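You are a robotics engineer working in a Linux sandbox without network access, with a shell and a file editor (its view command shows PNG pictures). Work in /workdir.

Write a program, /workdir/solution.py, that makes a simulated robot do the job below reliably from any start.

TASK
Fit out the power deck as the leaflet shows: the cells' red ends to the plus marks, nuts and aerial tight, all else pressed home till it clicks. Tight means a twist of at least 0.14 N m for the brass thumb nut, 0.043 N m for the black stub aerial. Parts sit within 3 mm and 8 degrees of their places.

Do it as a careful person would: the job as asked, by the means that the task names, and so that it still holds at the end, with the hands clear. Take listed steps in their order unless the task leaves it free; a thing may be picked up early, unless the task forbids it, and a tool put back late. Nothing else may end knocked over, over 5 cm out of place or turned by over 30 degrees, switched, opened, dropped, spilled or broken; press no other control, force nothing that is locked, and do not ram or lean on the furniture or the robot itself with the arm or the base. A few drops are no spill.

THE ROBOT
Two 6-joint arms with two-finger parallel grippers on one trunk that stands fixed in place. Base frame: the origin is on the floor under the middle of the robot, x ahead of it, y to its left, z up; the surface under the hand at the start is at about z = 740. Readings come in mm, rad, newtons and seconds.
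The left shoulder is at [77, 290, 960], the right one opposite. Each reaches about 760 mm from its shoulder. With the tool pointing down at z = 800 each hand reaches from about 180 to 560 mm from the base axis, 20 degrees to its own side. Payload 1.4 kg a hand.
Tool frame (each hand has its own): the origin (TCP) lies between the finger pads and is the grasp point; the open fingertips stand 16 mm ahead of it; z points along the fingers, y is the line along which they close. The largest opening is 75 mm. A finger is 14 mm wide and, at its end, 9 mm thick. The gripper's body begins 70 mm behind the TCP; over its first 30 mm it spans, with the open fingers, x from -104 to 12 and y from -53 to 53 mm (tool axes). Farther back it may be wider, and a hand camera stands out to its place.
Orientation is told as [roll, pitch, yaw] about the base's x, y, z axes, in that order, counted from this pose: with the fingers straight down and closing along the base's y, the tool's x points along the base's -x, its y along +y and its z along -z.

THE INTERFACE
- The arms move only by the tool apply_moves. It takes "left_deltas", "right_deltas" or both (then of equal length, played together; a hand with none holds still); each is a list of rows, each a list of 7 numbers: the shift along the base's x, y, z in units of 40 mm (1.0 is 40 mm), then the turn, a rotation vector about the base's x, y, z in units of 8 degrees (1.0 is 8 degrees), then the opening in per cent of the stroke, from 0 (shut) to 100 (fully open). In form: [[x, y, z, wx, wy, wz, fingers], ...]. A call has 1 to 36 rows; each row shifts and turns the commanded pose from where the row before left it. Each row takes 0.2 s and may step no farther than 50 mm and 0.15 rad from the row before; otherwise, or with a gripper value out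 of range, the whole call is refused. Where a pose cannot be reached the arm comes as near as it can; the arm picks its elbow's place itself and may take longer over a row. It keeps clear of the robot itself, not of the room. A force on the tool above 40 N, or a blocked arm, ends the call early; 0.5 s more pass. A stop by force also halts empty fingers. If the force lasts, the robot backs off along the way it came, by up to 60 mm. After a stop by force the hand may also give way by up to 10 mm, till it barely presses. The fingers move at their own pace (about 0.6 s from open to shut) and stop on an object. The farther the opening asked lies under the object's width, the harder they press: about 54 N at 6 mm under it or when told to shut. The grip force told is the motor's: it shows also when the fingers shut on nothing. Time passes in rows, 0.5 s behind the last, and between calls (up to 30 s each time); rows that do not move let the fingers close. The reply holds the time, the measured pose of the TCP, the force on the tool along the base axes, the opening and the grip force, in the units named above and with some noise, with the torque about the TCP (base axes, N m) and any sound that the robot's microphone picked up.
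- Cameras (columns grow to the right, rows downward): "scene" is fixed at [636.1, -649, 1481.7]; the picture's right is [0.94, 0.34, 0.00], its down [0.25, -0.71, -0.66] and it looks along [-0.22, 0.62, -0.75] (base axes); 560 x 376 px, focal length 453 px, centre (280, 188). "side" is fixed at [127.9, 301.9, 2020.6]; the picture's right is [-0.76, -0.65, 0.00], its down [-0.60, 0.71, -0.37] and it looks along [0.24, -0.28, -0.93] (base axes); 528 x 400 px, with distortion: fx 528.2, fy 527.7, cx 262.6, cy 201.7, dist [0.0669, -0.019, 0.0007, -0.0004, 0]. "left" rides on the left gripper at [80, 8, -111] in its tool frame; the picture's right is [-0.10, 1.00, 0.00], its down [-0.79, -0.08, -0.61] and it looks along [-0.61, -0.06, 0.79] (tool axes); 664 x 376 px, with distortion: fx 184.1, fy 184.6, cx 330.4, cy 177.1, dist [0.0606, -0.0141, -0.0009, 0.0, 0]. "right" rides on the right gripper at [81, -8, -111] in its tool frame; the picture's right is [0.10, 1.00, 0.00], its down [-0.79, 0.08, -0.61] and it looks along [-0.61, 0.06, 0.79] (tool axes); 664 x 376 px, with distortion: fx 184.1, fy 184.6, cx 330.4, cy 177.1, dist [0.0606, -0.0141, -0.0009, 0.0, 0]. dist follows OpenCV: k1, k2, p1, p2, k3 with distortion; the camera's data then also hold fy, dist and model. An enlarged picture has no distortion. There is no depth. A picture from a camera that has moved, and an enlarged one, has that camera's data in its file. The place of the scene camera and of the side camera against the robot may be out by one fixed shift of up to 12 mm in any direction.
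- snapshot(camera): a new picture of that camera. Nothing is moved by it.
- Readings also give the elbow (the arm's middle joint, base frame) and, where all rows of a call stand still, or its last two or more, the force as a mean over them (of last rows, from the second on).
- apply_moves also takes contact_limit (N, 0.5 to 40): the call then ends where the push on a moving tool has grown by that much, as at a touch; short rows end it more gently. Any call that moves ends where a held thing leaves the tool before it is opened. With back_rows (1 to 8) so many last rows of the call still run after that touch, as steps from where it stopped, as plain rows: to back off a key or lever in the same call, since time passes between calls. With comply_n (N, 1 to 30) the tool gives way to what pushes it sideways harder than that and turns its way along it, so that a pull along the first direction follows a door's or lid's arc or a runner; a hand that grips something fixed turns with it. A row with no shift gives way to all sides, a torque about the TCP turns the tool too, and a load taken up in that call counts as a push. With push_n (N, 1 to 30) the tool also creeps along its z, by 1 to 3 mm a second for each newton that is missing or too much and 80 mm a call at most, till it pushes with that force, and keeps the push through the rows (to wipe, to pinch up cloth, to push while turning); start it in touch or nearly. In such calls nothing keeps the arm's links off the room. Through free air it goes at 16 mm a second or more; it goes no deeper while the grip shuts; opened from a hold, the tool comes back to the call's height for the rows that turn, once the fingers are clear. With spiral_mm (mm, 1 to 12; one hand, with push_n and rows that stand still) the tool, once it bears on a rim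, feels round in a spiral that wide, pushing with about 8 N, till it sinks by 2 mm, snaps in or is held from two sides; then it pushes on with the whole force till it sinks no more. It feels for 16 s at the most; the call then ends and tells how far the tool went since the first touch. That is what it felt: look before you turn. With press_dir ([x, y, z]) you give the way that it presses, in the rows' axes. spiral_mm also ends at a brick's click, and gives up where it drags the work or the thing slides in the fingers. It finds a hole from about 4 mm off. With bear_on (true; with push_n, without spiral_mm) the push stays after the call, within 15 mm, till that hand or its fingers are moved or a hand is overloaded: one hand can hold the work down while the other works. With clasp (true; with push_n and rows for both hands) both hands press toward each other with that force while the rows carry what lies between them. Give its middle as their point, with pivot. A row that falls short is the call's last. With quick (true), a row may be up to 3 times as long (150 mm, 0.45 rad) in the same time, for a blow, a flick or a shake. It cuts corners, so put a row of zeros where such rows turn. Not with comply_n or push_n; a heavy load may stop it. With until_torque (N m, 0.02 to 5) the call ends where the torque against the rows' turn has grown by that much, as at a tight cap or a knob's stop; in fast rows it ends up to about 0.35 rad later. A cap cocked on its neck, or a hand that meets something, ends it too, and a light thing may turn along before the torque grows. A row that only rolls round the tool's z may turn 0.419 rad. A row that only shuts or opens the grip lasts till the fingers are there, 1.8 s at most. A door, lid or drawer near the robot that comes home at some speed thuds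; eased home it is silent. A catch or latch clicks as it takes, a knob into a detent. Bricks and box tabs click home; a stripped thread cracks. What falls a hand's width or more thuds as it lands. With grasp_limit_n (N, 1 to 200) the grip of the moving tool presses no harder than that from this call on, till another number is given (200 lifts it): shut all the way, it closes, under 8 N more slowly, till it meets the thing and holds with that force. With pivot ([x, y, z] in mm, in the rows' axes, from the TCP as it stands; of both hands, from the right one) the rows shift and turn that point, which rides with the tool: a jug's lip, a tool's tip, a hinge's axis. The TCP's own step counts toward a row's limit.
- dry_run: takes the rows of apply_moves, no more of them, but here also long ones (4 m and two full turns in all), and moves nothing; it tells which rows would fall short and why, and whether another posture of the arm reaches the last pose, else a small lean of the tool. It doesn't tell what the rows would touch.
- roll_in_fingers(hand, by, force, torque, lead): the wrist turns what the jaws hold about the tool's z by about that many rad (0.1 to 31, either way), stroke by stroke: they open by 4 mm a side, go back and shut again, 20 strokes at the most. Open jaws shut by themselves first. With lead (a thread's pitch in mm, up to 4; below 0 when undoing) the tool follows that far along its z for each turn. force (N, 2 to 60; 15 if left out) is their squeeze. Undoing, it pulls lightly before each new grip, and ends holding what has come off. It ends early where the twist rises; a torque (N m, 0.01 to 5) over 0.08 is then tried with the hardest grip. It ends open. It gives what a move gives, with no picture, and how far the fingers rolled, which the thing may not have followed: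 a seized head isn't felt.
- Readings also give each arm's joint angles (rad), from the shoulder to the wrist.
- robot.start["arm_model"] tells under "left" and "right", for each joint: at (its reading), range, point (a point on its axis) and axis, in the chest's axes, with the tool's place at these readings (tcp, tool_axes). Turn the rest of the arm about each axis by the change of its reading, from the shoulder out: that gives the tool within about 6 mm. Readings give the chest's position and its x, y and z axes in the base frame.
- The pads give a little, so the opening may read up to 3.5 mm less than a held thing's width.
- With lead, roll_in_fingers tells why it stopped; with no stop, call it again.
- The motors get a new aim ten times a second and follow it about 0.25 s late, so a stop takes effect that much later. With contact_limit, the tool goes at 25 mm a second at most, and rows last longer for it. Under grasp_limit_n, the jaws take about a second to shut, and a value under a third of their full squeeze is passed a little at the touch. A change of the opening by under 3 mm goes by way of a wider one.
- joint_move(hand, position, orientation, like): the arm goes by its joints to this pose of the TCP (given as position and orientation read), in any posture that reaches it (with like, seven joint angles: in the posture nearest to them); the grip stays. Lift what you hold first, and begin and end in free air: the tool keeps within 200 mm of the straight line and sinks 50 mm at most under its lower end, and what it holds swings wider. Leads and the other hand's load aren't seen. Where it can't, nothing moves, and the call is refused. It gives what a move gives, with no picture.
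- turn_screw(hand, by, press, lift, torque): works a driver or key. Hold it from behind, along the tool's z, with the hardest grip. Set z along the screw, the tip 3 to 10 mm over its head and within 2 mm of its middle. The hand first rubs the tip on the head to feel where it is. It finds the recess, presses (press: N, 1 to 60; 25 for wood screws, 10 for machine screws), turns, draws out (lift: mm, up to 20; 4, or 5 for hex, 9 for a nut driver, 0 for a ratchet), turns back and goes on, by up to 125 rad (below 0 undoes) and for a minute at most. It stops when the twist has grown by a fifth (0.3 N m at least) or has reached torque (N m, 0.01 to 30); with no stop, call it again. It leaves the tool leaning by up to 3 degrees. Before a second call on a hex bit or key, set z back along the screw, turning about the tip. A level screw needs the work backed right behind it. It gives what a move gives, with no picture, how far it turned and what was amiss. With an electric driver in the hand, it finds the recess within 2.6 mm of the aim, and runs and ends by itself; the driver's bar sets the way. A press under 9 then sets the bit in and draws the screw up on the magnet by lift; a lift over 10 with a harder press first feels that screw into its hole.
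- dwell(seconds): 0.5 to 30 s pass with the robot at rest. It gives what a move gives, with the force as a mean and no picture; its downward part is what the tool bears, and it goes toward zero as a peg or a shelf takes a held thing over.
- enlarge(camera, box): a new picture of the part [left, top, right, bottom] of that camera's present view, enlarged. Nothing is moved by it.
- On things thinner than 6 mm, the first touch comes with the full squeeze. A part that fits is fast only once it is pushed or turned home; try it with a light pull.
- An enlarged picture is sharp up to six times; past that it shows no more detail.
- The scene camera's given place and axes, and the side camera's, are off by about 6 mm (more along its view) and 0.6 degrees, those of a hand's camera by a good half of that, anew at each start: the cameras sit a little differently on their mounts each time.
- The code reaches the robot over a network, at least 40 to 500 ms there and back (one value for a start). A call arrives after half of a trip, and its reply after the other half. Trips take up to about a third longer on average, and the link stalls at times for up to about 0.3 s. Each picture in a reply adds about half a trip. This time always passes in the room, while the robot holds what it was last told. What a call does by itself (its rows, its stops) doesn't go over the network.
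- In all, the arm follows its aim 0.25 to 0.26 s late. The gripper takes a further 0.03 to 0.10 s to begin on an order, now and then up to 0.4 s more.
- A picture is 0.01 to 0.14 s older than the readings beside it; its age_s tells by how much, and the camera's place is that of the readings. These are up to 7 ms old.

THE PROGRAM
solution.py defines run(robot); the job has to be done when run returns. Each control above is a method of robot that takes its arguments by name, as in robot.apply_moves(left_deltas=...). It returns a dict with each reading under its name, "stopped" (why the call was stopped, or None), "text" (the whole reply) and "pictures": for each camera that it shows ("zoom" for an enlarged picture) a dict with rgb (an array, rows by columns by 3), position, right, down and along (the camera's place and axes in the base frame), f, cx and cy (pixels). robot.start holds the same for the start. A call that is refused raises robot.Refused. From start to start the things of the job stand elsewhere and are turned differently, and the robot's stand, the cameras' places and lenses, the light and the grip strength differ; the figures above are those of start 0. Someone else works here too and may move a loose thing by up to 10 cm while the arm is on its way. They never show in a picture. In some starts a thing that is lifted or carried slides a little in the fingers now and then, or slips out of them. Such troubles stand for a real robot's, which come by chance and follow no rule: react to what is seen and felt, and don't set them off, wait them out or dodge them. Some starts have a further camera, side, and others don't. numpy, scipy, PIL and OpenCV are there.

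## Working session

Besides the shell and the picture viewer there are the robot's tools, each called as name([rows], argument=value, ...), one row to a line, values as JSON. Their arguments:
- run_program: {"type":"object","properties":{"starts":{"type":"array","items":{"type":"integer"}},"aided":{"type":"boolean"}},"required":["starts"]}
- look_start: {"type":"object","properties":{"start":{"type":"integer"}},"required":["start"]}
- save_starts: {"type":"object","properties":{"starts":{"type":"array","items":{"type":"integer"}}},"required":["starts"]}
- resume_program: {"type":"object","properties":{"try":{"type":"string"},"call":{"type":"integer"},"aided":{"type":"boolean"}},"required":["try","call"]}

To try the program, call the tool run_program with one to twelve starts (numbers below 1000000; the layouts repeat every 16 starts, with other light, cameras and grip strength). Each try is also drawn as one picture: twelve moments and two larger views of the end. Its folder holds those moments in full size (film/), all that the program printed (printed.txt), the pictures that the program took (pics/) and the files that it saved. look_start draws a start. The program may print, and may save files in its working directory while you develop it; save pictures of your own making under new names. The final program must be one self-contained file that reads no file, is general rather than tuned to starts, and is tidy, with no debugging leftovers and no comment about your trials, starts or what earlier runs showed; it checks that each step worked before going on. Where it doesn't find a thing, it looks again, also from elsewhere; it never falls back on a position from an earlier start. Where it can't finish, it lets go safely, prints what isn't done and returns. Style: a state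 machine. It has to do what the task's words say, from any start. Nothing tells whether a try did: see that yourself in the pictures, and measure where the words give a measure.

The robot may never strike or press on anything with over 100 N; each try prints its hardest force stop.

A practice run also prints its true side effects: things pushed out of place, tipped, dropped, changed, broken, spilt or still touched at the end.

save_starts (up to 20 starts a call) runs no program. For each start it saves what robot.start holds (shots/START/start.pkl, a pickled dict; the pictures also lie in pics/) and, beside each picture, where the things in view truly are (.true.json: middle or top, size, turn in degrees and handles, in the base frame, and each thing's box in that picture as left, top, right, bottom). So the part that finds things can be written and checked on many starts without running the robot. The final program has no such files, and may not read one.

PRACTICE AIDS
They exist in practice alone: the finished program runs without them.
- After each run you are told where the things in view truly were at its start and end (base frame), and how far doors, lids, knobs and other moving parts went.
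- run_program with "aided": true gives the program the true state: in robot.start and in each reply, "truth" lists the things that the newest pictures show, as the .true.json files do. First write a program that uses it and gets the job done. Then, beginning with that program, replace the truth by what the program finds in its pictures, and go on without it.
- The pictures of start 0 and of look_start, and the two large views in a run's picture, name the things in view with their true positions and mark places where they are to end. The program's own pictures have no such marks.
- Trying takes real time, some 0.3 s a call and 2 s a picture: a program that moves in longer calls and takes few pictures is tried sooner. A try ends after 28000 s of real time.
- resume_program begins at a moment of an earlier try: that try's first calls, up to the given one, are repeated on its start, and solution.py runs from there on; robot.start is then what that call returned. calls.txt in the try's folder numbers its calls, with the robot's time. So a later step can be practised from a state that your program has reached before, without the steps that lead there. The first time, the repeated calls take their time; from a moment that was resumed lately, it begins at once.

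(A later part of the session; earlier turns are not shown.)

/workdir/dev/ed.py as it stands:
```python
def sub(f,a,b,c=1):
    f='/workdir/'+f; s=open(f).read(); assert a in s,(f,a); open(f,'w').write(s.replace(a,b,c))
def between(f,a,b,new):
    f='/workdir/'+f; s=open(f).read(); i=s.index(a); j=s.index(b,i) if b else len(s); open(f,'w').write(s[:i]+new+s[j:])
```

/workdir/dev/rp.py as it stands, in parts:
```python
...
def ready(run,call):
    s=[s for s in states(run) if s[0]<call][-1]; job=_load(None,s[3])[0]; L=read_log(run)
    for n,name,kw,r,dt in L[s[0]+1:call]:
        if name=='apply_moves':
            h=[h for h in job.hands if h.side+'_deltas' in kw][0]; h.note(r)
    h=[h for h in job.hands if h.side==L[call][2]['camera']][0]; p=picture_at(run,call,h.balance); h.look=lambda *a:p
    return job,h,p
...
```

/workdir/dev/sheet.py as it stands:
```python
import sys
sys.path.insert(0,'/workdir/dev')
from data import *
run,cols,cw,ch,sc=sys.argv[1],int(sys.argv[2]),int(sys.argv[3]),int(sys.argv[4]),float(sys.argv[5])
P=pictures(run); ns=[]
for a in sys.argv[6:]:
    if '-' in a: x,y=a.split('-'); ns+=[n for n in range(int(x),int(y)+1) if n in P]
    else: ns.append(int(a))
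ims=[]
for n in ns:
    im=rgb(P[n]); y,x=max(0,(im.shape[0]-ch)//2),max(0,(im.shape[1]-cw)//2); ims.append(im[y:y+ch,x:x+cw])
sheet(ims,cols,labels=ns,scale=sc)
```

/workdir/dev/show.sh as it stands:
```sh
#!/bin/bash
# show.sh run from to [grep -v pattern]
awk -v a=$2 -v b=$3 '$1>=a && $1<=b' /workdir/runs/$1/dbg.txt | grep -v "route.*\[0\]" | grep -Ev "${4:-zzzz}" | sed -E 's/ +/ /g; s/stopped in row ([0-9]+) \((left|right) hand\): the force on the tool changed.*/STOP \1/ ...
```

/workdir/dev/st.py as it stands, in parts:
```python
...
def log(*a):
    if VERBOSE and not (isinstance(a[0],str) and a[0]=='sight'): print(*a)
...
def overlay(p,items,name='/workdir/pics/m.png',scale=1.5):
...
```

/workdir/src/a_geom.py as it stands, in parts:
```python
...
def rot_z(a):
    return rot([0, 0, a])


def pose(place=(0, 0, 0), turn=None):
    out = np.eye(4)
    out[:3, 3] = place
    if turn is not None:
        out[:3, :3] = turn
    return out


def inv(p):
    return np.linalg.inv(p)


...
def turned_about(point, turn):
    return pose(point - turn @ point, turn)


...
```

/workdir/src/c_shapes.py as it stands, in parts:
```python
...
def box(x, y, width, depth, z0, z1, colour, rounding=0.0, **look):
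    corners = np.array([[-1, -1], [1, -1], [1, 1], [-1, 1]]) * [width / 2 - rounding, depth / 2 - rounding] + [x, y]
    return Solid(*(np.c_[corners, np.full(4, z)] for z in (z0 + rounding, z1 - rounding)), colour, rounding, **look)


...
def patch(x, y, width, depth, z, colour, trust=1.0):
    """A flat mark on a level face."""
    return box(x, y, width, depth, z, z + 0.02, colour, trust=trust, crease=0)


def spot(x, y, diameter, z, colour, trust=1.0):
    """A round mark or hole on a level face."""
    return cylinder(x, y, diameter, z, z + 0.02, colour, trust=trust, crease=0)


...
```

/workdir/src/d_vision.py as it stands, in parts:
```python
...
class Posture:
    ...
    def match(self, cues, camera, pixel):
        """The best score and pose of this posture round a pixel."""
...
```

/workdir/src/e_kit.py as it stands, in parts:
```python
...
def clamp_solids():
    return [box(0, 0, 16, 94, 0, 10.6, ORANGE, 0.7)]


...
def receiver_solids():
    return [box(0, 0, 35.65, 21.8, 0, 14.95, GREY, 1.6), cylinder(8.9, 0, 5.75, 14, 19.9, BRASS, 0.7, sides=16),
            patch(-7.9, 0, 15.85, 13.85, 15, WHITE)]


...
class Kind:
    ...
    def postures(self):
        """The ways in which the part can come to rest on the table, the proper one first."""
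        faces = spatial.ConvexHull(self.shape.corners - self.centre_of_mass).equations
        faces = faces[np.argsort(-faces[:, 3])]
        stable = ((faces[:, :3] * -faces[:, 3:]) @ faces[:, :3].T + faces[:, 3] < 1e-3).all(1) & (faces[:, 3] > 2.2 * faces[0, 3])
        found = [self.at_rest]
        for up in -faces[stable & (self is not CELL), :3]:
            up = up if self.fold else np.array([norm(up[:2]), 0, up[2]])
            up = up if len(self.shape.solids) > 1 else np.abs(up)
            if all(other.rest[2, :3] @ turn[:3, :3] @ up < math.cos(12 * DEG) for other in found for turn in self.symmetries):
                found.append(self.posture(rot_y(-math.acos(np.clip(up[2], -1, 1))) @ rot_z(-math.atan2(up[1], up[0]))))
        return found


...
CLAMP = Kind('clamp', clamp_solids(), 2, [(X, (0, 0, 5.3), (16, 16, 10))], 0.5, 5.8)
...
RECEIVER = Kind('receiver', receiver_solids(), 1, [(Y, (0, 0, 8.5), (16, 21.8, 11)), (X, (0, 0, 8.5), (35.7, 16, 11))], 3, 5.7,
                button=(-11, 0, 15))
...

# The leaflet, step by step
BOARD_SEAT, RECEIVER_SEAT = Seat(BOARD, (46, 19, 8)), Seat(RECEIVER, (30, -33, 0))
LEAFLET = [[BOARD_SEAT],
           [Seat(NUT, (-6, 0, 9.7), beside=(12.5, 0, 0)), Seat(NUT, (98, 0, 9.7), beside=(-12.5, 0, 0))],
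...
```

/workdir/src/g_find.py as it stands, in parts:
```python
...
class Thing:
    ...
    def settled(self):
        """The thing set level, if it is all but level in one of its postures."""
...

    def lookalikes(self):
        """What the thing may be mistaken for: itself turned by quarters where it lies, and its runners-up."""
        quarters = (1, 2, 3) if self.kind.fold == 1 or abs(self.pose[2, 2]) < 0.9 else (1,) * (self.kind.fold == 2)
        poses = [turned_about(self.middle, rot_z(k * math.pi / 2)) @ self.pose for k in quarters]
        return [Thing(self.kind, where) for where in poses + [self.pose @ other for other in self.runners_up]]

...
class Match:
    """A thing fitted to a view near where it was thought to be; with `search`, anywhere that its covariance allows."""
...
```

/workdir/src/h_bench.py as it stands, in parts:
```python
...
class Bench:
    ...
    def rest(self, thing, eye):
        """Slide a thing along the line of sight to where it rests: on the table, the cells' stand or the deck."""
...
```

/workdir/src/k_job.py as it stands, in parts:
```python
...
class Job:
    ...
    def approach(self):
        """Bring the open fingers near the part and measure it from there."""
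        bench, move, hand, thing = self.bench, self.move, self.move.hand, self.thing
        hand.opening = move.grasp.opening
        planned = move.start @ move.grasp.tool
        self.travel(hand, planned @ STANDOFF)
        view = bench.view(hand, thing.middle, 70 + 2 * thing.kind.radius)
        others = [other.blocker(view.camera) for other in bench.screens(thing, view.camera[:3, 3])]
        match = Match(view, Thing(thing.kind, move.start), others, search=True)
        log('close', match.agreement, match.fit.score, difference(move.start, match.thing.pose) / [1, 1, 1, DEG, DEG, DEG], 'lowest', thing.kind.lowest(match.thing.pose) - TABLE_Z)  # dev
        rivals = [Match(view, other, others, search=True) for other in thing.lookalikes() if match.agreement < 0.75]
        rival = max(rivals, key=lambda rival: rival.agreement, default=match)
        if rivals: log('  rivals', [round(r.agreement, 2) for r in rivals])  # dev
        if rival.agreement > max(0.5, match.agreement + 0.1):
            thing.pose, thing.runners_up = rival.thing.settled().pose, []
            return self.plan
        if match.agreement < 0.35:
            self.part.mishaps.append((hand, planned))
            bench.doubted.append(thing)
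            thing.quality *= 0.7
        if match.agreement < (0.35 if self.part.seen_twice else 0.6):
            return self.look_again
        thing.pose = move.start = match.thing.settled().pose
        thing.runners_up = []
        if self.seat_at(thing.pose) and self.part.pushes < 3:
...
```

```bash
cd /workdir; sed -n 1,151p src/c_shapes.py; W=200 dev/show.sh 025_start447 380 2000 'sight|route|push|stroke|held|align|==|tighten' | grep -E "clamp|receiver|close|rivals|pick|TROUBLE|down|result" | grep -v "observe" | head -90
```

```text
# ---------------------------------------------------------------------------
# Shapes: things are made of convex solids whose edges may be rounded
# ---------------------------------------------------------------------------

PALETTE = np.array([(215, 212, 200), (230, 230, 235), (180, 185, 195), (88, 95, 110), (55, 58, 68), (36, 37, 42),
                    (200, 165, 65), (205, 165, 30), (190, 50, 55), (215, 115, 45), (30, 115, 75), (55, 150, 165),
                    (45, 85, 195), (110, 50, 150), (160, 125, 85)])
(CREAM, WHITE, STEEL, GREY, SLATE, BLACK,
 BRASS, YELLOW, RED, ORANGE, GREEN, TEAL,
 BLUE, PURPLE, WOOD) = range(len(PALETTE))


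class Solid:
    """The hull of two rings of corners, grown all round by `rounding`."""

    def __init__(self, lower, upper, colour, rounding=0.0, smooth=False, trust=1.0, crease=0.4):
        self.rings = np.array([lower, upper], float)
        if self.normals()[-1] @ (self.rings[1].mean(0) - self.rings[0].mean(0)) < 0:
            self.rings = self.rings[:, ::-1]
        self.colour, self.rounding, self.smooth = colour, rounding, smooth
        self.trust, self.crease = trust, crease

    def placed(self, where):
        return Solid(*apply(where, self.rings), self.colour, self.rounding, self.smooth, self.trust, self.crease)

    def normals(self):
        """Outward normals of the sides, then of the lower and the upper end."""
        lower, upper = self.rings
        ahead, above = np.roll(lower, -1, 0), np.roll(upper, -1, 0)
        sides = np.cross(above - lower, upper - ahead)
        ends = [np.cross(ring - ring[0], np.roll(ring, -1, 0) - ring[0]).sum(0) for ring in self.rings]
        normals = np.vstack([sides, -ends[0], ends[1]])
        return normals / np.linalg.norm(normals, axis=1, keepdims=True)

    def faces(self):
        lower, upper = self.rings
        return [*np.stack([lower, np.roll(lower, -1, 0), np.roll(upper, -1, 0), upper], 1), lower, upper]


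def box(x, y, width, depth, z0, z1, colour, rounding=0.0, **look):
    corners = np.array([[-1, -1], [1, -1], [1, 1], [-1, 1]]) * [width / 2 - rounding, depth / 2 - rounding] + [x, y]
    return Solid(*(np.c_[corners, np.full(4, z)] for z in (z0 + rounding, z1 - rounding)), colour, rounding, **look)


def cylinder(x, y, diameter, z0, z1, colour, rounding=0.0, top=None, sides=24, **look):
    angles = np.arange(sides) * 2 * math.pi / sides
    circle = np.c_[np.cos(angles), np.sin(angles)] / math.cos(math.pi / sides) ** 0.6
    rings = [np.c_[circle * (d / 2 - rounding) + [x, y], np.full(sides, z)]
             for d, z in ((diameter, z0 + rounding), (top or diameter, z1 - rounding))]
    return Solid(*rings, colour, rounding, smooth=True, **look)


def socket(x, y, width, depth, z0, z1, colour, wall=2.5, lead=1.2, **look):
    """Four walls round a hole, bevelled at its mouth."""
    section = [(0, z0), (0, z1), (wall - lead, z1), (wall, z1 - lead), (wall, z0)]
    mitres = [[(x + i * (width / 2 - inset), y + j * (depth / 2 - inset), z) for inset, z in section]
              for i, j in ((-1, -1), (1, -1), (1, 1), (-1, 1))]
    return [Solid(mitres[k - 1], mitres[k], colour, **look) for k in range(4)]


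def patch(x, y, width, depth, z, colour, trust=1.0):
    """A flat mark on a level face."""
    return box(x, y, width, depth, z, z + 0.02, colour, trust=trust, crease=0)


def spot(x, y, diameter, z, colour, trust=1.0):
    """A round mark or hole on a level face."""
    return cylinder(x, y, diameter, z, z + 0.02, colour, trust=trust, crease=0)


class Shape:
    """Solids in one frame, with points along their edges to be matched against pictures."""

    def __init__(self, solids, spacing=1.2, counts=None):
        self.solids = solids
        self.corners = np.vstack([s.rings.reshape(-1, 3) for s in solids])
        self.colours = np.array([s.colour for s in solids])
        edges, planes = [], []
        for index, solid in enumerate(solids):
            normals, (lower, upper) = solid.normals(), solid.rings
            n, sides = len(lower), normals[:-2]
            for a, b, other, crease in ((lower, np.roll(lower, -1, 0), normals[[-2] * n], solid.crease),
                                        (upper, np.roll(upper, -1, 0), normals[[-1] * n], solid.crease),
                                        (lower, upper, np.roll(sides, 1, 0), 0 if solid.smooth else solid.crease)):
                edges.append(np.c_[a, b, sides, other, np.tile([solid.rounding, solid.trust, crease, index], (n, 1))])
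            anchors = np.vstack([lower, lower[:1], upper[:1]])
            planes.append(np.c_[normals, (normals * anchors).sum(1) + 0.55 * solid.rounding - 0.06])
        self.plane_owner = np.repeat(np.arange(len(solids)), [len(part) for part in planes])
        edges, self.planes = np.vstack(edges), np.vstack(planes)
        lengths = np.linalg.norm(edges[:, 3:6] - edges[:, :3], axis=1)
        self.counts = np.diff(np.round(np.r_[0, np.cumsum(lengths)] / spacing)).astype(int) if counts is None else counts
        which = np.repeat(np.arange(len(edges)), self.counts)
        along = (np.arange(len(which)) - (np.cumsum(self.counts) - self.counts)[which] + 0.5) / self.counts[which]
        e = edges[which]
        self.points = e[:, :3] + (e[:, 3:6] - e[:, :3]) * along[:, None]
        self.tangents = (e[:, 3:6] - e[:, :3]) / lengths[which, None]
        self.face_a, self.face_b = e[:, 6:9], e[:, 9:12]
        self.rounding, self.trust, self.crease = e[:, 12:15].T
        self.owner = e[:, 15].astype(int)

    def cloud(self):
        """Points all over the shape, for keeping clear of it."""
        size = np.ptp(self.corners, axis=0)
        top, _ = self.surface_from(self.corners.mean(0) + [0, 0, 2000], int(size[0] * size[1] / 14))
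        return np.vstack([(self.points + self.rounding[:, None] * (self.face_a + self.face_b) / 2)[::2], top])

    def edges_from(self, eye):
        """Every edge point as it shows from `eye`, its outward direction and its weight (0 if it faces away)."""
        view = eye - self.points
        sees_a, sees_b = (self.face_a * view).sum(1) > 0, (self.face_b * view).sum(1) > 0
        middle = self.face_a + self.face_b
        middle /= np.linalg.norm(middle, axis=1, keepdims=True)
        outward = np.cross(self.tangents, view)
        outward /= np.linalg.norm(outward, axis=1, keepdims=True) * np.where((outward * middle).sum(1) < 0, -1, 1)[:, None]
        outline = sees_a != sees_b
        points = self.points + self.rounding[:, None] * np.where(outline[:, None], outward, middle)
        return points, outward, self.trust * np.where(outline, 1.0, self.crease * sees_a), outline

    def nearness(self, eye, rays, grow=0.0):
        """For each solid and each ray from `eye`: the ray's length over the way to where it meets the solid, or 0."""
        normals, least = self.planes[:, :3], np.zeros((len(self.solids), 2, len(rays)), np.float32)
        room = self.planes[:, 3] + grow - normals @ eye
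        middle = rays.sum(0) / max(len(rays), 1)
        apart_from = (room < 0) & (normals @ middle - np.abs(normals) @ np.abs(rays - middle).max(0, initial=0) > room)
        planes = np.flatnonzero(~np.isin(self.plane_owner, self.plane_owner[apart_from]))
        sides = 2 * self.plane_owner[planes] + (room[planes] > 0)
        planes, sides = planes[np.argsort(sides)], np.sort(sides)
        crossings = (normals[planes] / -np.abs(room[planes, None])).astype(np.float32) @ rays.T.astype(np.float32)
        for side, first, count in zip(*np.unique(sides, return_index=True, return_counts=True)):
            least[side // 2, side % 2] = crossings[first:first + count].min(0)
        front, back = least[:, 0], -least[:, 1]
        return np.where(front > np.maximum(back, 0), front, 0)

    def surface_from(self, eye, count):
        """Points scattered over what shows from `eye`, and the solids that they lie on."""
        low, high = self.corners.min(0), self.corners.max(0)
        rays = low + (high - low) * (np.arange(3 * count)[:, None] * [0.8191725, 0.6710436, 0.5497005] % 1) - eye
        nearness = self.nearness(eye, rays, 0.08).T
        hit = np.resize(np.flatnonzero(nearness.any(1)), count)
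        return eye + rays[hit] / nearness[hit].max(1, keepdims=True), nearness[hit].argmax(1)

    def hides(self, points, eye, grow=0.0):
        return (self.nearness(eye, points - eye, grow) > 1.001).any(0)

    def distance(self, points):
        """About how far each point lies outside the shape; negative inside."""
        outside = self.planes.astype(np.float32) @ np.vstack([points.T, -np.ones(len(points))]).astype(np.float32)
        return np.min([part.max(0) for part in np.split(outside, np.flatnonzero(np.diff(self.plane_owner)) + 1)], axis=0)
383 pick miss [ 0.41 0.3 -0.09] touch False False gap 16.1 [ 0.05 -0.05 0.05]
404 result cell 0.69 [-0.14 0.09 1.11] [-1.75 0.15 0.03] True
407 plan clamp right tilt 0.0 cost 0.18 seat [-88. 0. 23.3] width 16.0 [ 0. 0. 19.8] 0.3 rank None up [0.16 0.01 0.99] 
409 close 0.96 1.0 [-0.73 -0.9 -0.88 0.13 8.54 0.04] lowest 0.54
416 pick miss [-0.22 -0.8 -0.08] touch False False gap 14.9 [-1.02 -0.03 0.57]
418 DROP clamp [ 0.2 0.5 0.84 817.84]
419 TROUBLE Slip('dropped on purpose')
424 plan clamp right tilt 30.0 cost 6.92 seat None width 47.88 [-14.23 -22.4 22.95] 0.3 rank 0 up [ 1. 0. -0.] rough
426 close 0.81 0.99 [ 1.24 -0.01 -0.6 0.81 -2.27 0. ] lowest -0.13
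433 pick miss [ 0.39 -1.11 0.25] touch False False gap 0.2 [0.11 0.33 0.2 ]
437 plan clamp right tilt 30.0 cost 7.72 seat None width 45.65 [-14.16 22.24 22.91] 0.3 rank 0 up [ 1. -0. 0.] rough
439 close 0.79 0.93 [ 2.73 0.88 -0.78 1.58 -2.33 1.36] lowest -1.4
446 pick miss [-0.61 0.7 -0.12] touch False False gap 0.0 [-0.67 0.09 0.33]
450 plan clamp right tilt 15.0 cost 7.92 seat None width 45.51 [16.63 22.57 17.58] 0.3 rank 0 up [1. 0. 0.] rough
452 close 0.83 0.95 [-1.01 -2.47 3.43 0.34 -0.16 0.25] lowest 3.79
459 pick miss [ 2.11 0.21 -5.59] touch False True gap 57.4 [ 1.2 -0.1 -0.1]
463 plan clamp right tilt 15.0 cost 8.16 seat None width 11.52 [-0.54 5.17 13.27] 0.3 rank 0 up [ 1. -0. 0.] rough
465 close 0.9 1.0 [ 1.1 -1.39 -2.71 -0.59 -0.35 -0.87] lowest 0.52
472 pick miss [ 0.31 0.29 -0.32] touch False False gap 9.9 [ 1.08 0.09 -0.31]
479 down -0.22
484 plan clamp right tilt 30.0 cost 10.89 seat None width 47.82 [-14.22 -22.1 22.95] 0.3 rank 0 up [ 1. -0. -0.] rough
486 close 0.93 1.0 [ 1.01 -1.32 -0.3 -0.18 -2.69 -0.3 ] lowest -0.54
494 pick miss [ 0.63 -0.81 -0.37] touch False False gap 0.0 [-1.25 -0.26 0.81]
498 plan clamp right tilt 45.0 cost 11.32 seat None width 41.74 [-10.35 24.09 26.86] 0.3 rank 0 up [ 1. 0. -0.] rough
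500 close 0.67 0.99 [ 0.16 -0.17 0.83 0.57 -2.16 0.65] lowest 0.68
500 rivals [np.float64(0.15), np.float64(0.66), np.float64(0.15), np.float64(0.43)]
508 pick miss [0.28 0.4 0.16] touch False False gap 0.0 [-1.13 0.04 0.74]
512 plan clamp right tilt 45.0 cost 12.01 seat None width 40.58 [-10.46 25.32 26.97] 0.3 rank 0 up [ 1. 0. -0.] rough
514 close 0.6 1.0 [ 1.15 -0.5 0.08 -0.09 -2.47 -0.15] lowest 0.86
514 rivals [np.float64(0.1), np.float64(0.6), np.float64(0.13)]
521 pick miss [-2.28 0.24 0.52] touch False False gap 0.2 [-0.2 0.03 0.59]
525 plan clamp right tilt 15.0 cost 12.78 seat None width 16.78 [-1.76 4.67 13.59] 0.3 rank 0 up [ 1. -0. 0.] rough
528 close 0.73 0.92 [ 0.41 1.94 -2.84 -0.06 -0.67 -0.51] lowest -1.33
528 rivals [np.float64(0.16), np.float64(0.73), np.float64(0.15), np.float64(0.42)]
536 pick miss [0.25 0.01 0.99] touch False False gap 10.0 [ 1.69 0.52 -0.03]
541 down 9.96
546 plan clamp right tilt 0.0 cost 0.13 seat [-88. 0. 23.3] width 16.0 [ 0. 0. 19.8] 0.3 rank None up [-0. 0. 1.] 
548 close 0.92 1.0 [-0.74 1.15 -0.56 0.08 -0.04 0.33] lowest -0.15
556 pick miss [-0.04 0.3 0.62] touch False False gap 14.5 [ 0.2 -0.33 0.2 ]
668 down -0.9
673 plan clamp right tilt 15.0 cost 1.63 seat [-88. 0. 23.3] width 16.0 [-1.37 0. 19.12] 0.3 rank None up [-0. 0. 1.] 
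675 close 0.73 1.0 [-0.72 0.95 -0.82 0.16 0.09 0.29] lowest -0.47
675 rivals [np.float64(0.2), np.float64(0.14)]
685 pick miss [-0.21 -0.17 1.6 ] touch True True gap 14.9 [-0.56 -0.14 -0.05]
856 close 0.93 0.96 [ 0.64 0.61 -0.71 -0.33 0.49 -0.14] lowest -0.53
864 pick miss [0.63 0.1 0.49] touch False False gap 12.5 [-0.05 0. 2.68]
880 result charger 0.91 [0.27 0.03 0.77] [0.2 0.67 0.14] True
885 close 0.6 0.71 [ 1.46 1.07 -1.73 -2.64 -3.95 -7.09] lowest -1.04
885 rivals [np.float64(0.31)]
889 close 0.79 0.86 [ 0.88 0.16 -0.09 -0.13 -0.65 0.13] lowest -0.08
897 pick miss [ 0.76 -0.49 -0.02] touch False False gap 12.4 [-0.26 0.21 1.6 ]
914 result driver 0.91 [ 0. -0.19 0.43] [0.44 0.3 0.04] True
918 close 0.77 0.89 [-0.39 1.63 -2.24 6.81 2.38 -0.54] lowest -1.6
926 pick miss [-0.09 0.3 -0.32] touch False False gap 12.7 [-0.46 0.22 0.71]
954 result driver 0.83 [-0.18 0.42 1.89] [-2.17 0.23 1.36] False
967 result driver 0.8 [-0.33 0.22 1.29] [-1.8 -0.21 1.13] True
971 close 0.71 0.92 [-0.77 -0.3 0.57 -0.09 0.57 0.22] lowest 0.78
971 rivals [np.float64(0.19), np.float64(0.39), np.float64(0.33)]
981 pick miss [1.17 1.13 0.52] touch True True gap 17.5 [ 0.71 -0.42 -0.01]
1034 result blue fuse 0.7 [-0.3 0.09 0.95] [-1.35 -0.3 -0.51] True
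1040 close 0.47 1.0 [-1.76 -1.05 -1.03 -0.53 0.47 -0.08] lowest -0.97
1040 rivals [np.float64(0.13), np.float64(0.23), np.float64(0.02)]
1045 close 0.41 0.99 [-0.97 -0.07 -2.24 -0.54 0.62 0.19] lowest -2.23
1045 rivals [np.float64(0.11), np.float64(0.23), np.float64(0.03)]
1055 pick miss [ 1.15 -0.74 0.62] touch True True gap 17.4 [0.12 0.04 0.84]
1093 result red fuse 0.77 [0.08 0.08 0.52] [ 0.54 -0.16 0.16] True
1097 close 0.58 0.69 [-0.98 -1.35 -0.73 1.55 -0.32 -0.1 ] lowest -0.92
1097 rivals [0.68]
1099 close 0.52 0.64 [-2.45 3.69 1.94 -2.61 -1.31 -0.59] lowest 2.04
1099 rivals [0.58]
1103 close 0.75 0.83 [-1.14 0.93 -1.77 -1.01 0.25 0.16] lowest -1.86
1111 pick miss [-0.23 -0.77 -0.53] touch False False gap 16.6 [ 0.45 -0.31 -0.28]
1119 down -0.97
1127 close 0.77 0.84 [-3.4 -2. 0.15 -0.76 0.92 -6.94] lowest -0.1
1138 pick miss [ 0.68 -1.13 3.41] touch True True gap 16.8 [-0.25 0.46 0.83]
1147 down -2.45
1154 close 0.93 0.95 [ 0.57 -0.18 1.46 -1.45 0.26 -0.5 ] lowest 1.29
1162 pick miss [-0.19 -0.13 0.22] touch False False gap 14.7 [-0.1 0.17 1.2 ]
1183 result relay 0.97 [0.1 0.26 0.78] [-0.73 0.07 0.14] True
1185 plan receiver left tilt 7.5 cost 1.56 seat [ 30. -33. 0.] width 35.7 [-1.11 0. 22.43] 0.3 rank None up [ 0. -0. 1.] 
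1187 close 0.88 0.94 [-2.52 1.14 3.36 0.77 -1.04 -0.14] lowest 3.08
1195 pick miss [-0.78 -0.45 -0.34] touch False False gap 34.5 [-0.97 -0.12 1.04]
1197 DROP receiver [ -0.12 -0.67 0.73 796.07]
1198 TROUBLE Slip('dropped on purpose')
1203 plan receiver right tilt 135.0 cost 14.08 seat None width 35.7 [-1.51 0. 8.49] 0.3 rank 1 up [ 0.18 0. -0.98] 
1206 close 0.59 0.97 [-0.71 -2.31 -1.32 2.37 2.58 0.69] lowest -1.61
1206 rivals [np.float64(0.2), np.float64(0.2), np.float64(0.18)]
1209 plan receiver right tilt 135.0 cost 14.08 seat None width 35.7 [-1.51 0. 8.49] 0.3 rank 1 up [ 0.18 0. -0.98] 
1212 close 0.65 0.96 [-0.79 -0.68 -0.87 2.42 2.45 0.7 ] lowest -1.15
1212 rivals [np.float64(0.22), np.float64(0.15), np.float64(0.25)]
```

```bash
cd /workdir; grep -h "TROUBLE" runs/02[345]_*/dbg.txt | sed -E 's/^[0-9]+ //' | cut -c1-70 | sort | uniq -c | sort -rn; grep -l "slipped out" runs/02[345]_*/dbg.txt; grep -h "slipped out" -B6 runs/02[45]_*/dbg.txt | cut -c1-150 | head -70; grep -il "slid\|slip" runs/02[45]_*/printed.txt | head -30
```

```text
     28 TROUBLE Slip('dropped on purpose')
     16 TROUBLE Slip('a part slipped out of the fingers')
      2 TROUBLE Trouble('the arm fell short')
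      1 TROUBLE Trouble('stopped in row 15 (left hand): the force on the tool 
      1 TROUBLE Trouble('stopped in row 1 (right hand): the force on the tool 
      1 TROUBLE Trouble('stopped in row 1 (left hand): the force on the tool p
runs/023_start128/dbg.txt
runs/023_start130/dbg.txt
runs/023_start133/dbg.txt
runs/023_start135/dbg.txt
runs/023_start138/dbg.txt
runs/023_start140/dbg.txt
runs/024_start259/dbg.txt
runs/024_start283/dbg.txt
runs/024_start319/dbg.txt
runs/024_start320/dbg.txt
runs/024_start354/dbg.txt
runs/025_start389/dbg.txt
217 route right 0 0 0 0 0
220 sight right score 0.00 0 [0. 0. 0.] [0. 0. 0.]
220 close 0.79 0.94 [-0.3   1.98  0.51  0.71  0.9   1.08] lowest 0.41
228 pick miss [0.61 0.28 0.18] touch False False gap 20.4 [ 0.27 -0.23  0.36]
229 route right 20 0 0 0 0
230    said stopped in row 16 (right hand): the held thing left the tool; the commanded pose is now th 
230 TROUBLE Slip('a part slipped out of the fingers')
--
650 route right 0 0 0 0 0
652 sight right score 0.00 0 [0. 0. 0.] [0. 0. 0.]
652 close 0.96 0.97 [-0.83  0.09 -0.04 -0.47  0.22 -0.38] lowest -0.11
658 pick miss [-0.01  0.75 -0.22] touch False False gap 12.6 [-0.46  0.05  0.76]
659 route right 20 0 0 0 0
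660    said stopped in row 26 (right hand): the held thing left the tool; the commanded pose is now th 
660 TROUBLE Slip('a part slipped out of the fingers')
--
1059 sight right score 0.00 0 [0. 0. 0.] [0. 0. 0.]
1059 close 0.72 0.8 [ 0.7   0.61 -1.08  0.79  2.1  -0.42] lowest -1.17
1059   rivals [np.float64(0.2)]
1067 pick miss [ 0.11 -0.61  1.08] touch False False gap 10.7 [ 0.1  -0.34  0.43]
1068 route right 110 110 0 1 2
1069    said stopped in row 8 (right hand): the held thing left the tool; the commanded pose is now the 
1069 TROUBLE Slip('a part slipped out of the fingers')
--
424 plan clamp right tilt 30.0 cost 7.34 seat None width 40.87 [ 13.14 -24.64  24.68] 0.3 rank 0 up [ 1. -0.  0.] rough
424 route right 0 0 0 0 0
426 sight right score 0.00 0 [0. 0. 0.] [0. 0. 0.]
426 close 0.51 0.9 [-1.12 -0.35  0.61  2.29  0.9  -0.22] lowest -0.78
426   rivals [np.float64(0.13), np.float64(0.52), np.float64(0.14)]
434 pick miss [0.14 0.   1.37] touch False False gap 9.2 [-0.99 -0.31  1.09]
435 TROUBLE Slip('a part slipped out of the fingers')
--
116 route right 0 0 0 0 0
118 sight right score 0.00 0 [0. 0. 0.] [0. 0. 0.]
118 close 0.77 0.91 [ 0.63 -1.1  -1.08  0.03 -0.56 -5.95] lowest -0.85
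127 pick miss [-0.66 -0.07  0.26] touch True True gap 20.6 [0.74 1.   0.64]
128 route right 90 0 0 0 0
129    said stopped in row 27 (right hand): the held thing left the tool; the commanded pose is now th 
129 TROUBLE Slip('a part slipped out of the fingers')
--
609 sight left score 1.00 22 [-0.16  0.16  0.03] [-0.02 -0.02  0.01]
609 close 0.66 0.86 [-1.84  2.23  0.58  0.15  0.96 -3.64] lowest 0.62
609   rivals [np.float64(0.44), np.float64(0.49), np.float64(0.48)]
619 pick miss [ 1.31 -1.15  2.5 ] touch True True gap 17.8 [ 1.9  -0.46  0.72]
620 route left 90 0 0 0 0
621    said stopped in row 17 (left hand): the held thing left the tool; the commanded pose is now the 
621 TROUBLE Slip('a part slipped out of the fingers')
--
90 observe left [  0.72 268.22   0.18] [('thumb nut', 0.89), ('arming link', 0.87)]
90 plan thumb nut left tilt 45.0 cost 4.78 seat None width 22.2 [14.05 -0.   24.55] 0.3 rank 0 up [ 0. -0.  1.] 
90 route left 0 0 0 0 0
92 sight left score 0.00 0 [0. 0. 0.] [0. 0. 0.]
92 close 0.75 0.9 [-3.04  1.25  0.2  -0.68 -0.37 -6.86] lowest 0.19
98 pick miss [0.08 0.43 0.8 ] touch False False gap 20.4 [ 2.08 -0.86  0.92]
99 TROUBLE Slip('a part slipped out of the fingers')
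runs/025_start389/printed.txt
```

```bash
cd /workdir; export OPENBLAS_NUM_THREADS=1; W=170 dev/show.sh 025_start447 1212 2000 'sight|route|push|stroke|held|align|==|tighten' | head -48; python3 dev/sheet.py 025_start447 4 332 188 1 426 465 486 528 548 675 1206 1212 1232 1234 1236 1240 2>&1 | tail -3
```

```text
1212 close 0.65 0.96 [-0.79 -0.68 -0.87 2.42 2.45 0.7 ] lowest -1.15
1212 rivals [np.float64(0.22), np.float64(0.15), np.float64(0.25)]
1224 pick miss [ 1.76 -0.73 1.96] touch True True gap 34.8 [1.01 1.24 0.08]
1231 down 1.66
1236 observe right [165.44 99.21 4.02] [('receiver', 0.88)]
1236 plan receiver left tilt 33.75 cost 6.43 seat None width 35.7 [-7.72 -0. 21.57] 0.3 rank 0 up [0.05 0.99 0.12] 
1239 close 0.21 0.58 [ 2.4 -4.74 -3.65 2.45 -5.31 16.97] lowest -3.64
1239 rivals [np.float64(0.38), np.float64(0.67), np.float64(0.33), np.float64(0.41), np.float64(0.21), np.float64(0.22)]
1239 plan receiver right tilt 37.5 cost 7.08 seat None width 35.7 [-8.17 -0. 20.74] 0.3 rank 0 up [0. 1. 0.] 
1242 close 0.33 0.71 [ 0.07 -1.39 -0.31 1.02 0.18 0.66] lowest -0.21
1242 rivals [np.float64(0.65), np.float64(0.67), np.float64(0.5)]
1242 plan receiver left tilt 41.25 cost 6.7 seat None width 35.7 [-8.6 -0. 19.89] 0.3 rank 0 up [0. 1. 0.] 
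1245 close 0.21 0.6 [ 1.62 -2.35 -2.93 8.7 -1.67 17.43] lowest -3.36
1245 rivals [np.float64(0.35), np.float64(0.66), np.float64(0.3)]
1245 plan receiver right tilt 37.5 cost 7.08 seat None width 35.7 [-8.17 -0. 20.74] 0.3 rank 0 up [0. 1. 0.] 
1248 close 0.31 0.71 [ 0. 0.1 -2.49 -6.04 0.05 0.41] lowest -1.9
1248 rivals [np.float64(0.69), np.float64(0.62), np.float64(0.48)]
1248 plan receiver right tilt 75.0 cost 8.18 seat None width 35.7 [12.71 0. 12.7 ] 0.3 rank 0 up [-0. 1. -0.] 
1250 close 0.11 0.65 [-2.28 22.66 6.23 -1.26 0.58 -4.44] lowest 5.74
1250 rivals [np.float64(0.72), np.float64(0.13), np.float64(0.58)]
1250 plan receiver left tilt 41.25 cost 6.7 seat None width 35.7 [-8.6 -0. 19.89] 0.3 rank 0 up [-0. 1. -0.] 
1253 close 0.2 0.59 [ 0.95 -3.85 -2.74 8.31 -1.65 17.03] lowest -3.2
1253 rivals [np.float64(0.35), np.float64(0.65), np.float64(0.3)]
1253 plan receiver right tilt 37.5 cost 7.08 seat None width 35.7 [-8.17 -0. 20.74] 0.3 rank 0 up [0. 1. 0.] 
1256 close 0.3 0.69 [ 0.46 -0.1 -2.25 -5.98 -0.02 0.73] lowest -1.65
1256 rivals [np.float64(0.65), np.float64(0.62), np.float64(0.28)]
1256 plan receiver right tilt 75.0 cost 8.21 seat None width 35.7 [12.71 0. 12.7 ] 0.3 rank 0 up [-0. 1. -0.] 
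1258 close 0.13 0.67 [16.09 7.95 0.68 -0.14 -6.03 -3.96] lowest 0.73
1258 rivals [np.float64(0.73), np.float64(0.15), np.float64(0.58)]
1258 plan receiver left tilt 41.25 cost 6.7 seat None width 35.7 [-8.6 -0. 19.89] 0.3 rank 0 up [-0. 1. -0.] 
1261 close 0.2 0.6 [-0.5 -0.09 0.3 -0.38 0.21 -0.71] lowest 0.15
1261 rivals [np.float64(0.35), np.float64(0.61), np.float64(0.28)]
1261 plan receiver right tilt 37.5 cost 7.08 seat None width 35.7 [-8.17 -0. 20.74] 0.3 rank 0 up [0. 1. 0.] 
1264 close 0.33 0.71 [ 0.41 -0.44 -2.23 -5.57 -0.01 0.51] lowest -1.67
1264 rivals [np.float64(0.65), np.float64(0.67), np.float64(0.48)]
1264 plan receiver left tilt 41.25 cost 6.7 seat None width 35.7 [-8.6 -0. 19.89] 0.3 rank 0 up [-0. 1. -0.] 
1267 close 0.25 0.62 [ 0.46 8.51 1.25 3.42 0.41 -3.06] lowest 1.22
1267 rivals [np.float64(0.36), np.float64(0.73), np.float64(0.32)]
1267 GIVE UP many tries
1270 observe right [165. 100. -9.] [('receiver', 0.84), ('arming link', 0.76)]
1272 observe right [113.53 159.74 -2.43] [('arming link', 0.89)]
1272 plan arming link right tilt 97.5 cost 12.47 seat None width 19.1 [13.88 0. 11.17] 0.3 rank 1 up [0. 1. 0.] 
1274 close 0.72 0.81 [ 1.09 -0.03 -1.77 -0.54 1.88 -0.12] lowest -2.29
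1274 rivals [np.float64(0.15), np.float64(0.31), np.float64(0.13)]
1283 pick miss [ 0.71 -0.19 1.1 ] touch True True gap 17.8 [2.22 0.79 2.54]
1291 down -2.45
1296 observe right [119.43 163.62 -5.4 ] [('arming link', 0.89)]
1296 plan arming link left tilt 37.5 cost 6.93 seat None width 19.1 [-7.02 -0. 26.61] 0.3 rank 0 up [-0. 1. -0.] 
    im=rgb(P[n]); y,x=max(0,(im.shape[0]-ch)//2),max(0,(im.shape[1]-cw)//2); ims.append(im[y:y+ch,x:x+cw])
           ~^^^
KeyError: 1232
```

```bash
cd /workdir; export OPENBLAS_NUM_THREADS=1; cat > /tmp/e3.py <<'EOF'
exec(open('/workdir/dev/ed.py').read())
sub('src/e_kit.py', """    return [box(0, 0, 16, 94, 0, 10.6, ORANGE, 0.7)]
""", """    return [box(0, 0, 16, 94, 0, 10.6, ORANGE, 0.7), *[spot(0, y, 6, -0.02, ORANGE) for y in (-39.7, 39.7)]]
""")
sub('src/e_kit.py', """            patch(-7.9, 0, 15.85, 13.85, 15, WHITE)]
""", """            patch(-7.9, 0, 15.85, 13.85, 15, WHITE), *[spot(x, 0, 5, -0.02, GREY) for x in (-10, 10)]]
""")
sub('src/e_kit.py', """            up = up if len(self.shape.solids) > 1 else np.abs(up)
""", "")
sub('src/g_find.py', """    def lookalikes(self):
        \"\"\"What the thing may be mistaken for: itself turned by quarters where it lies, and its runners-up.\"\"\"
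        quarters = (1, 2, 3) if self.kind.fold == 1 or abs(self.pose[2, 2]) < 0.9 else (1,) * (self.kind.fold == 2)
        poses = [turned_about(self.middle, rot_z(k * math.pi / 2)) @ self.pose for k in quarters]
""", """    def lookalikes(self, tumbled=False):
        \"\"\"What the thing may be mistaken for: its runners-up, and itself turned by quarters or, once tumbled, turned over.\"\"\"
        quarters = (1, 2, 3) if self.kind.fold == 1 or abs(self.pose[2, 2]) < 0.9 else (1,) * (self.kind.fold == 2)
        poses = [turned_about(self.middle, rot_z(k * math.pi / 2)) @ self.pose for k in quarters]
        if tumbled and self.kind in BRICKS:
            poses += [self.pose @ turned_about(self.kind.hub, turn(math.pi)) for turn in (rot_x, rot_y, rot_z)]
""")
sub('src/e_kit.py', """
# The leaflet, step by step
""", """BRICKS = CLAMP, RECEIVER    # much alike from every side

# The leaflet, step by step
""")
sub('src/g_find.py', "self.kind.hub", "self.kind.centre_of_mass")
sub('src/k_job.py', """        rivals = [Match(view, other, others, search=True) for other in thing.lookalikes() if match.agreement < 0.75]
        rival = max(rivals, key=lambda rival: rival.agreement, default=match)
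        if rivals: log('  rivals', [round(r.agreement, 2) for r in rivals])  # dev
        if rival.agreement > max(0.5, match.agreement + 0.1):
            thing.pose, thing.runners_up = rival.thing.settled().pose, []
            return self.plan
""", """        tumbled = thing.kind in BRICKS and self.part.tumbled
        rivals = [Match(view, other, others, search=True) for other in thing.lookalikes(tumbled) if tumbled or match.agreement < 0.75]
        if rivals: log('  rivals', (round(match.agreement, 2), round(match.fit.score, 2), round(match.fit.support)), [(round(float(r.agreement), 2), round(r.fit.score, 2), round(r.fit.support)) for r in rivals])  # dev
        rival = max(rivals, key=lambda rival: rival.agreement, default=match)
        if rival.agreement > max(0.5, match.agreement + 0.1):
            thing.pose, thing.runners_up = rival.thing.settled().pose, []
            return self.plan
""")
EOF
python3 /tmp/e3.py; cat > dev/ra.py <<'EOF'
# replay Job.approach at its close picture: ra.py run:call ... -> pics/m.png
exec(open('/workdir/dev/rp.py').read().split("if __name__")[0]); ims=[]
for a in sys.argv[1:]:
    run,call=a.split(':'); job,h,p=ready(run,int(call)); job.travel=lambda *a:None; job.part.tumbled=True
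    up=job.thing.pose[2,:3].copy(); print('--',a,job.thing.kind.name); nxt=job.approach(); print('  ->',nxt.__name__,up,job.thing.pose[2,:3])
    ims.append(cv2.resize(overlay(p,[(job.thing.kind.shape,inv(h.camera)@job.thing.pose)],None,1),None,fx=.6,fy=.6,interpolation=cv2.INTER_AREA))
cv2.imwrite('/workdir/pics/m.png',np.vstack([np.hstack((ims+[ims[0]*0]*3)[i:i+4]) for i in range(0,len(ims),4)])[:,:,::-1])
EOF
python3 - <<'EOF'
exec(open('/workdir/dev/st.py').read())
for K in (CLAMP,RECEIVER): print(K.name,K.centre_of_mass,[p.rest[2,:3].round(2) for p in K.postures])
EOF
python3 dev/ra.py $(for c in 409 426 439 452 465 486 500 514 528 548 675 1187 1206 1212 1239 1242 1250 1258 1264 1267; do echo 025_start447:$c; done) | cut -c1-230
```

```text
clamp [-0.   0.   5.3] [array([0., 0., 1.]), array([-0., -0., -1.]), array([1., 0., 0.])]
receiver [0.08 0.   7.57] [array([0., 0., 1.]), array([ 0., -1.,  0.]), array([0., 1., 0.]), array([ 0.18,  0.  , -0.98]), array([ 0.  ,  0.64, -0.77]), array([ 0.  , -0.64, -0.77]), array([-0.75,  0.  , -0.66]), array([-1., -0.,  0.]), array([1., 0., 0.])]
-- 025_start447:409 clamp
close 0.9629360541758234 0.9986477349560513 [-1.21 -0.74 -0.84  0.14  8.53  0.04] lowest 0.5762864012846194
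  rivals (np.float64(0.96), 1.0, 177) [(0.11, 0.46, 14), (0.77, 0.86, 158), (0.77, 0.86, 159), (0.96, 1.0, 177)]
  -> pick [0.16 0.01 0.99] [-0.  0.  1.]
-- 025_start447:426 clamp
close 0.8198595777647437 0.9905482041587902 [ 1.92  0.62 -0.97  0.82 -2.27  0.02] lowest -0.506959946057691
  rivals (np.float64(0.82), 0.99, 187) [(0.13, 0.75, 65), (0.76, 0.95, 201), (0.09, 0.41, 3), (0.76, 0.95, 201), (0.79, 0.96, 202), (0.84, 0.99, 187)]
  -> pick [ 1.  0. -0.] [ 1.  0. -0.]
-- 025_start447:439 clamp
close 0.7975025900940795 0.9329427083333335 [ 3.36  1.91 -1.35  1.63 -2.32  1.42] lowest -2.0124468717932587
  rivals (np.float64(0.8), 0.93, 164) [(0.16, 0.6, 54), (0.73, 0.89, 176), (0.14, 0.58, 51), (0.73, 0.89, 175), (0.75, 0.89, 176), (0.81, 0.93, 164)]
  -> pick [ 1. -0.  0.] [ 1.  0. -0.]
-- 025_start447:452 clamp
close 0.9205723063151041 1.0 [ 0.01  0.41 -0.95  1.99 -7.29  0.16] lowest -1.012992644803603
  rivals (np.float64(0.92), 1.0, 216) [(0.17, 0.66, 73), (0.92, 0.99, 213), (0.1, 0.42, 3), (0.92, 0.99, 213), (0.92, 0.99, 214), (0.93, 1.0, 214)]
  -> pick [1. 0. 0.] [0.99 0.02 0.13]
-- 025_start447:465 clamp
close 0.8832818713778238 0.9915419648666234 [-0.43 -1.   -3.74 -0.6  -0.31 -0.88] lowest -0.5120112651703721
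  rivals (np.float64(0.88), 0.99, 182) [(0.08, 0.41, 3), (0.74, 0.89, 167), (0.08, 0.44, 9), (0.74, 0.89, 167), (0.75, 0.89, 168), (0.89, 0.99, 182), (0.52, 0.79, 94)]
  -> pick [ 1. -0.  0.] [1. 0. 0.]
-- 025_start447:486 clamp
close 0.9381949228783177 1.0 [ 0.63 -1.47 -0.11 -0.19 -2.69 -0.3 ] lowest -0.35205872145763806
  rivals (np.float64(0.94), 1.0, 191) [(0.17, 0.54, 33), (0.9, 0.97, 208), (0.12, 0.56, 25), (0.9, 0.97, 208), (0.91, 0.97, 208), (0.95, 1.0, 191), (0.58, 0.74, 115)]
  -> pick [ 1. -0. -0.] [ 1. -0. -0.]
-- 025_start447:500 clamp
close 0.6731796052083219 0.9866585809581564 [ 0.16 -0.17  0.83  0.57 -2.16  0.65] lowest 0.677346032064861
  rivals (np.float64(0.67), 0.99, 193) [(0.13, 0.49, 16), (0.61, 0.94, 206), (0.15, 0.7, 54), (0.61, 0.94, 207), (0.61, 0.94, 205), (0.67, 0.99, 193), (0.42, 0.74, 114)]
  -> pick [ 1.  0. -0.] [ 1. -0. -0.]
-- 025_start447:514 clamp
close 0.6137642923990885 1.0 [ 1.15 -0.5   0.08 -0.09 -2.47 -0.15] lowest 0.8554444006888389
  rivals (np.float64(0.61), 1.0, 202) [(0.11, 0.67, 43), (0.55, 0.95, 213), (0.08, 0.52, 14), (0.55, 0.95, 213), (0.57, 0.96, 214), (0.62, 1.0, 202)]
  -> pick [ 1.  0. -0.] [ 1.  0. -0.]
-- 025_start447:528 clamp
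close 0.7378139984812847 0.9232851985559567 [ 0.41  1.94 -2.84 -0.06 -0.67 -0.51] lowest -1.3303584134948778
  rivals (np.float64(0.74), 0.92, 116) [(0.13, 0.57, 60), (0.6, 0.84, 106), (0.15, 0.64, 74), (0.6, 0.84, 106), (0.6, 0.84, 107), (0.73, 0.92, 116), (0.42, 0.68, 56)]
  -> pick [ 1. -0.  0.] [1. 0. 0.]
-- 025_start447:548 clamp
close 0.9161540590483568 1.0 [-0.74  1.15 -0.56  0.08 -0.04  0.33] lowest -0.1559973972955504
  rivals (np.float64(0.92), 1.0, 146) [(0.19, 0.71, 104), (0.75, 0.88, 138), (0.75, 0.89, 142), (0.92, 1.0, 146)]
  -> pick [-0.  0.  1.] [-0.  0.  1.]
-- 025_start447:675 clamp
close 0.7247037675645616 1.0 [-0.72  0.95 -0.82  0.16  0.09  0.29] lowest -0.47692436006934713
  rivals (np.float64(0.72), 1.0, 138) [(0.2, 0.68, 76), (0.64, 0.93, 169), (0.64, 0.93, 170), (0.72, 1.0, 138), (0.13, 0.75, 69)]
  -> pick [-0.  0.  1.] [-0.  0.  1.]
-- 025_start447:1187 receiver
close 0.8748013221241001 0.9364754098360655 [-2.52  1.14  3.36  0.77 -1.04 -0.14] lowest 3.0754600731031587
  rivals (np.float64(0.87), 0.94, 157) [(0.11, 0.3, -31), (0.36, 0.73, 97), (0.16, 0.38, -6), (0.64, 0.84, 100), (0.7, 0.84, 94), (0.36, 0.73, 97)]
  -> pick [ 0. -0.  1.] [0. 0. 1.]
-- 025_start447:1206 receiver
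close 0.5560374628249929 0.9059982094897046 [-0.49 -2.29 -1.39  2.38  2.63  0.71] lowest -1.6921969983702638
  rivals (np.float64(0.56), 0.91, 113) [(0.26, 0.65, 61), (0.16, 0.56, 41), (0.16, 0.43, 7), (0.31, 0.62, 59), (0.3, 0.62, 58), (0.57, 0.91, 113)]
  -> look_again [ 0.18  0.   -0.98] [ 0.18  0.   -0.98]
-- 025_start447:1212 receiver
close 0.6134308643583279 0.9015219337511191 [-0.79 -0.7  -0.87  2.44  2.49  0.66] lowest -1.160754903529778
  rivals (np.float64(0.61), 0.9, 112) [(0.19, 0.7, 54), (0.17, 0.54, 33), (0.21, 0.46, 14), (0.32, 0.61, 55), (0.33, 0.61, 56), (0.58, 0.87, 105)]
  -> pick [ 0.18  0.   -0.98] [ 0.18 -0.   -0.98]
-- 025_start447:1239 receiver
close 0.20856490521062868 0.5813478556841389 [ 2.4  -4.74 -3.65  2.45 -5.31 16.97] lowest -3.6389378996225332
  rivals (np.float64(0.21), 0.58, 53) [(0.34, 0.63, 58), (0.64, 0.96, 102), (0.36, 0.65, 47), (0.67, 0.98, 107), (0.66, 0.98, 106), (0.22, 0.61, 51), (0.29, 0.6, 47), (0.22, 0.54, 37), (0.22, 0.6, 51)]
  -> plan [0.05 0.99 0.12] [ 0. -1.  0.]
-- 025_start447:1242 receiver
close 0.33233991878885283 0.7122241086587437 [-0.03 -1.58 -0.35  0.99  0.25  0.59] lowest -0.2727381260058337
  rivals (np.float64(0.33), 0.71, 74) [(0.54, 0.77, 57), (0.51, 0.83, 79), (0.56, 0.77, 52), (0.45, 0.78, 80), (0.48, 0.81, 85), (0.48, 0.96, 135)]
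  -> plan [0. 1. 0.] [ 0.13  0.99 -0.  ]
-- 025_start447:1250 receiver
close 0.14510334593799346 0.783410138248848 [-3.82 18.47 16.5  -0.54 -6.85 -4.28] lowest 16.4480956058203
  rivals (np.float64(0.15), 0.78, 83) [(0.69, 0.85, 80), (0.15, 0.81, 91), (0.67, 0.83, 77), (0.15, 0.8, 82), (0.19, 0.9, 97), (0.13, 0.72, 74)]
  -> plan [-0.  1. -0.] [0. 1. 0.]
-- 025_start447:1258 receiver
close 0.1497915558642583 0.7876106194690266 [-5.87 16.77 15.98 -3.11 -6.79 -4.  ] lowest 15.223674664473378
  rivals (np.float64(0.15), 0.79, 88) [(0.68, 0.84, 76), (0.15, 0.8, 92), (0.66, 0.83, 73), (0.15, 0.79, 81), (0.16, 0.82, 94), (0.15, 0.79, 89)]
  -> plan [-0.  1. -0.] [0. 1. 0.]
-- 025_start447:1264 receiver
close 0.33033205406324156 0.714406779661017 [ 0.28 -1.06 -2.23 -5.58  0.05  0.37] lowest -1.657623076966388
  rivals (np.float64(0.33), 0.71, 74) [(0.53, 0.74, 53), (0.58, 0.88, 87), (0.58, 0.77, 52), (0.55, 0.87, 86), (0.58, 0.87, 87), (0.5, 0.97, 134)]
  -> plan [0. 1. 0.] [ 0.12  0.99 -0.01]
-- 025_start447:1267 receiver
close 0.25323602469228784 0.6219409282700422 [ 0.46  8.51  1.25  3.42  0.41 -3.06] lowest 1.215566140608189
  rivals (np.float64(0.25), 0.62, 53) [(0.34, 0.62, 53), (0.68, 0.96, 103), (0.38, 0.65, 47), (0.69, 0.97, 105), (0.68, 0.96, 103), (0.23, 0.61, 52)]
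  -> plan [-0.  1. -0.] [ 0. -1.  0.]
```

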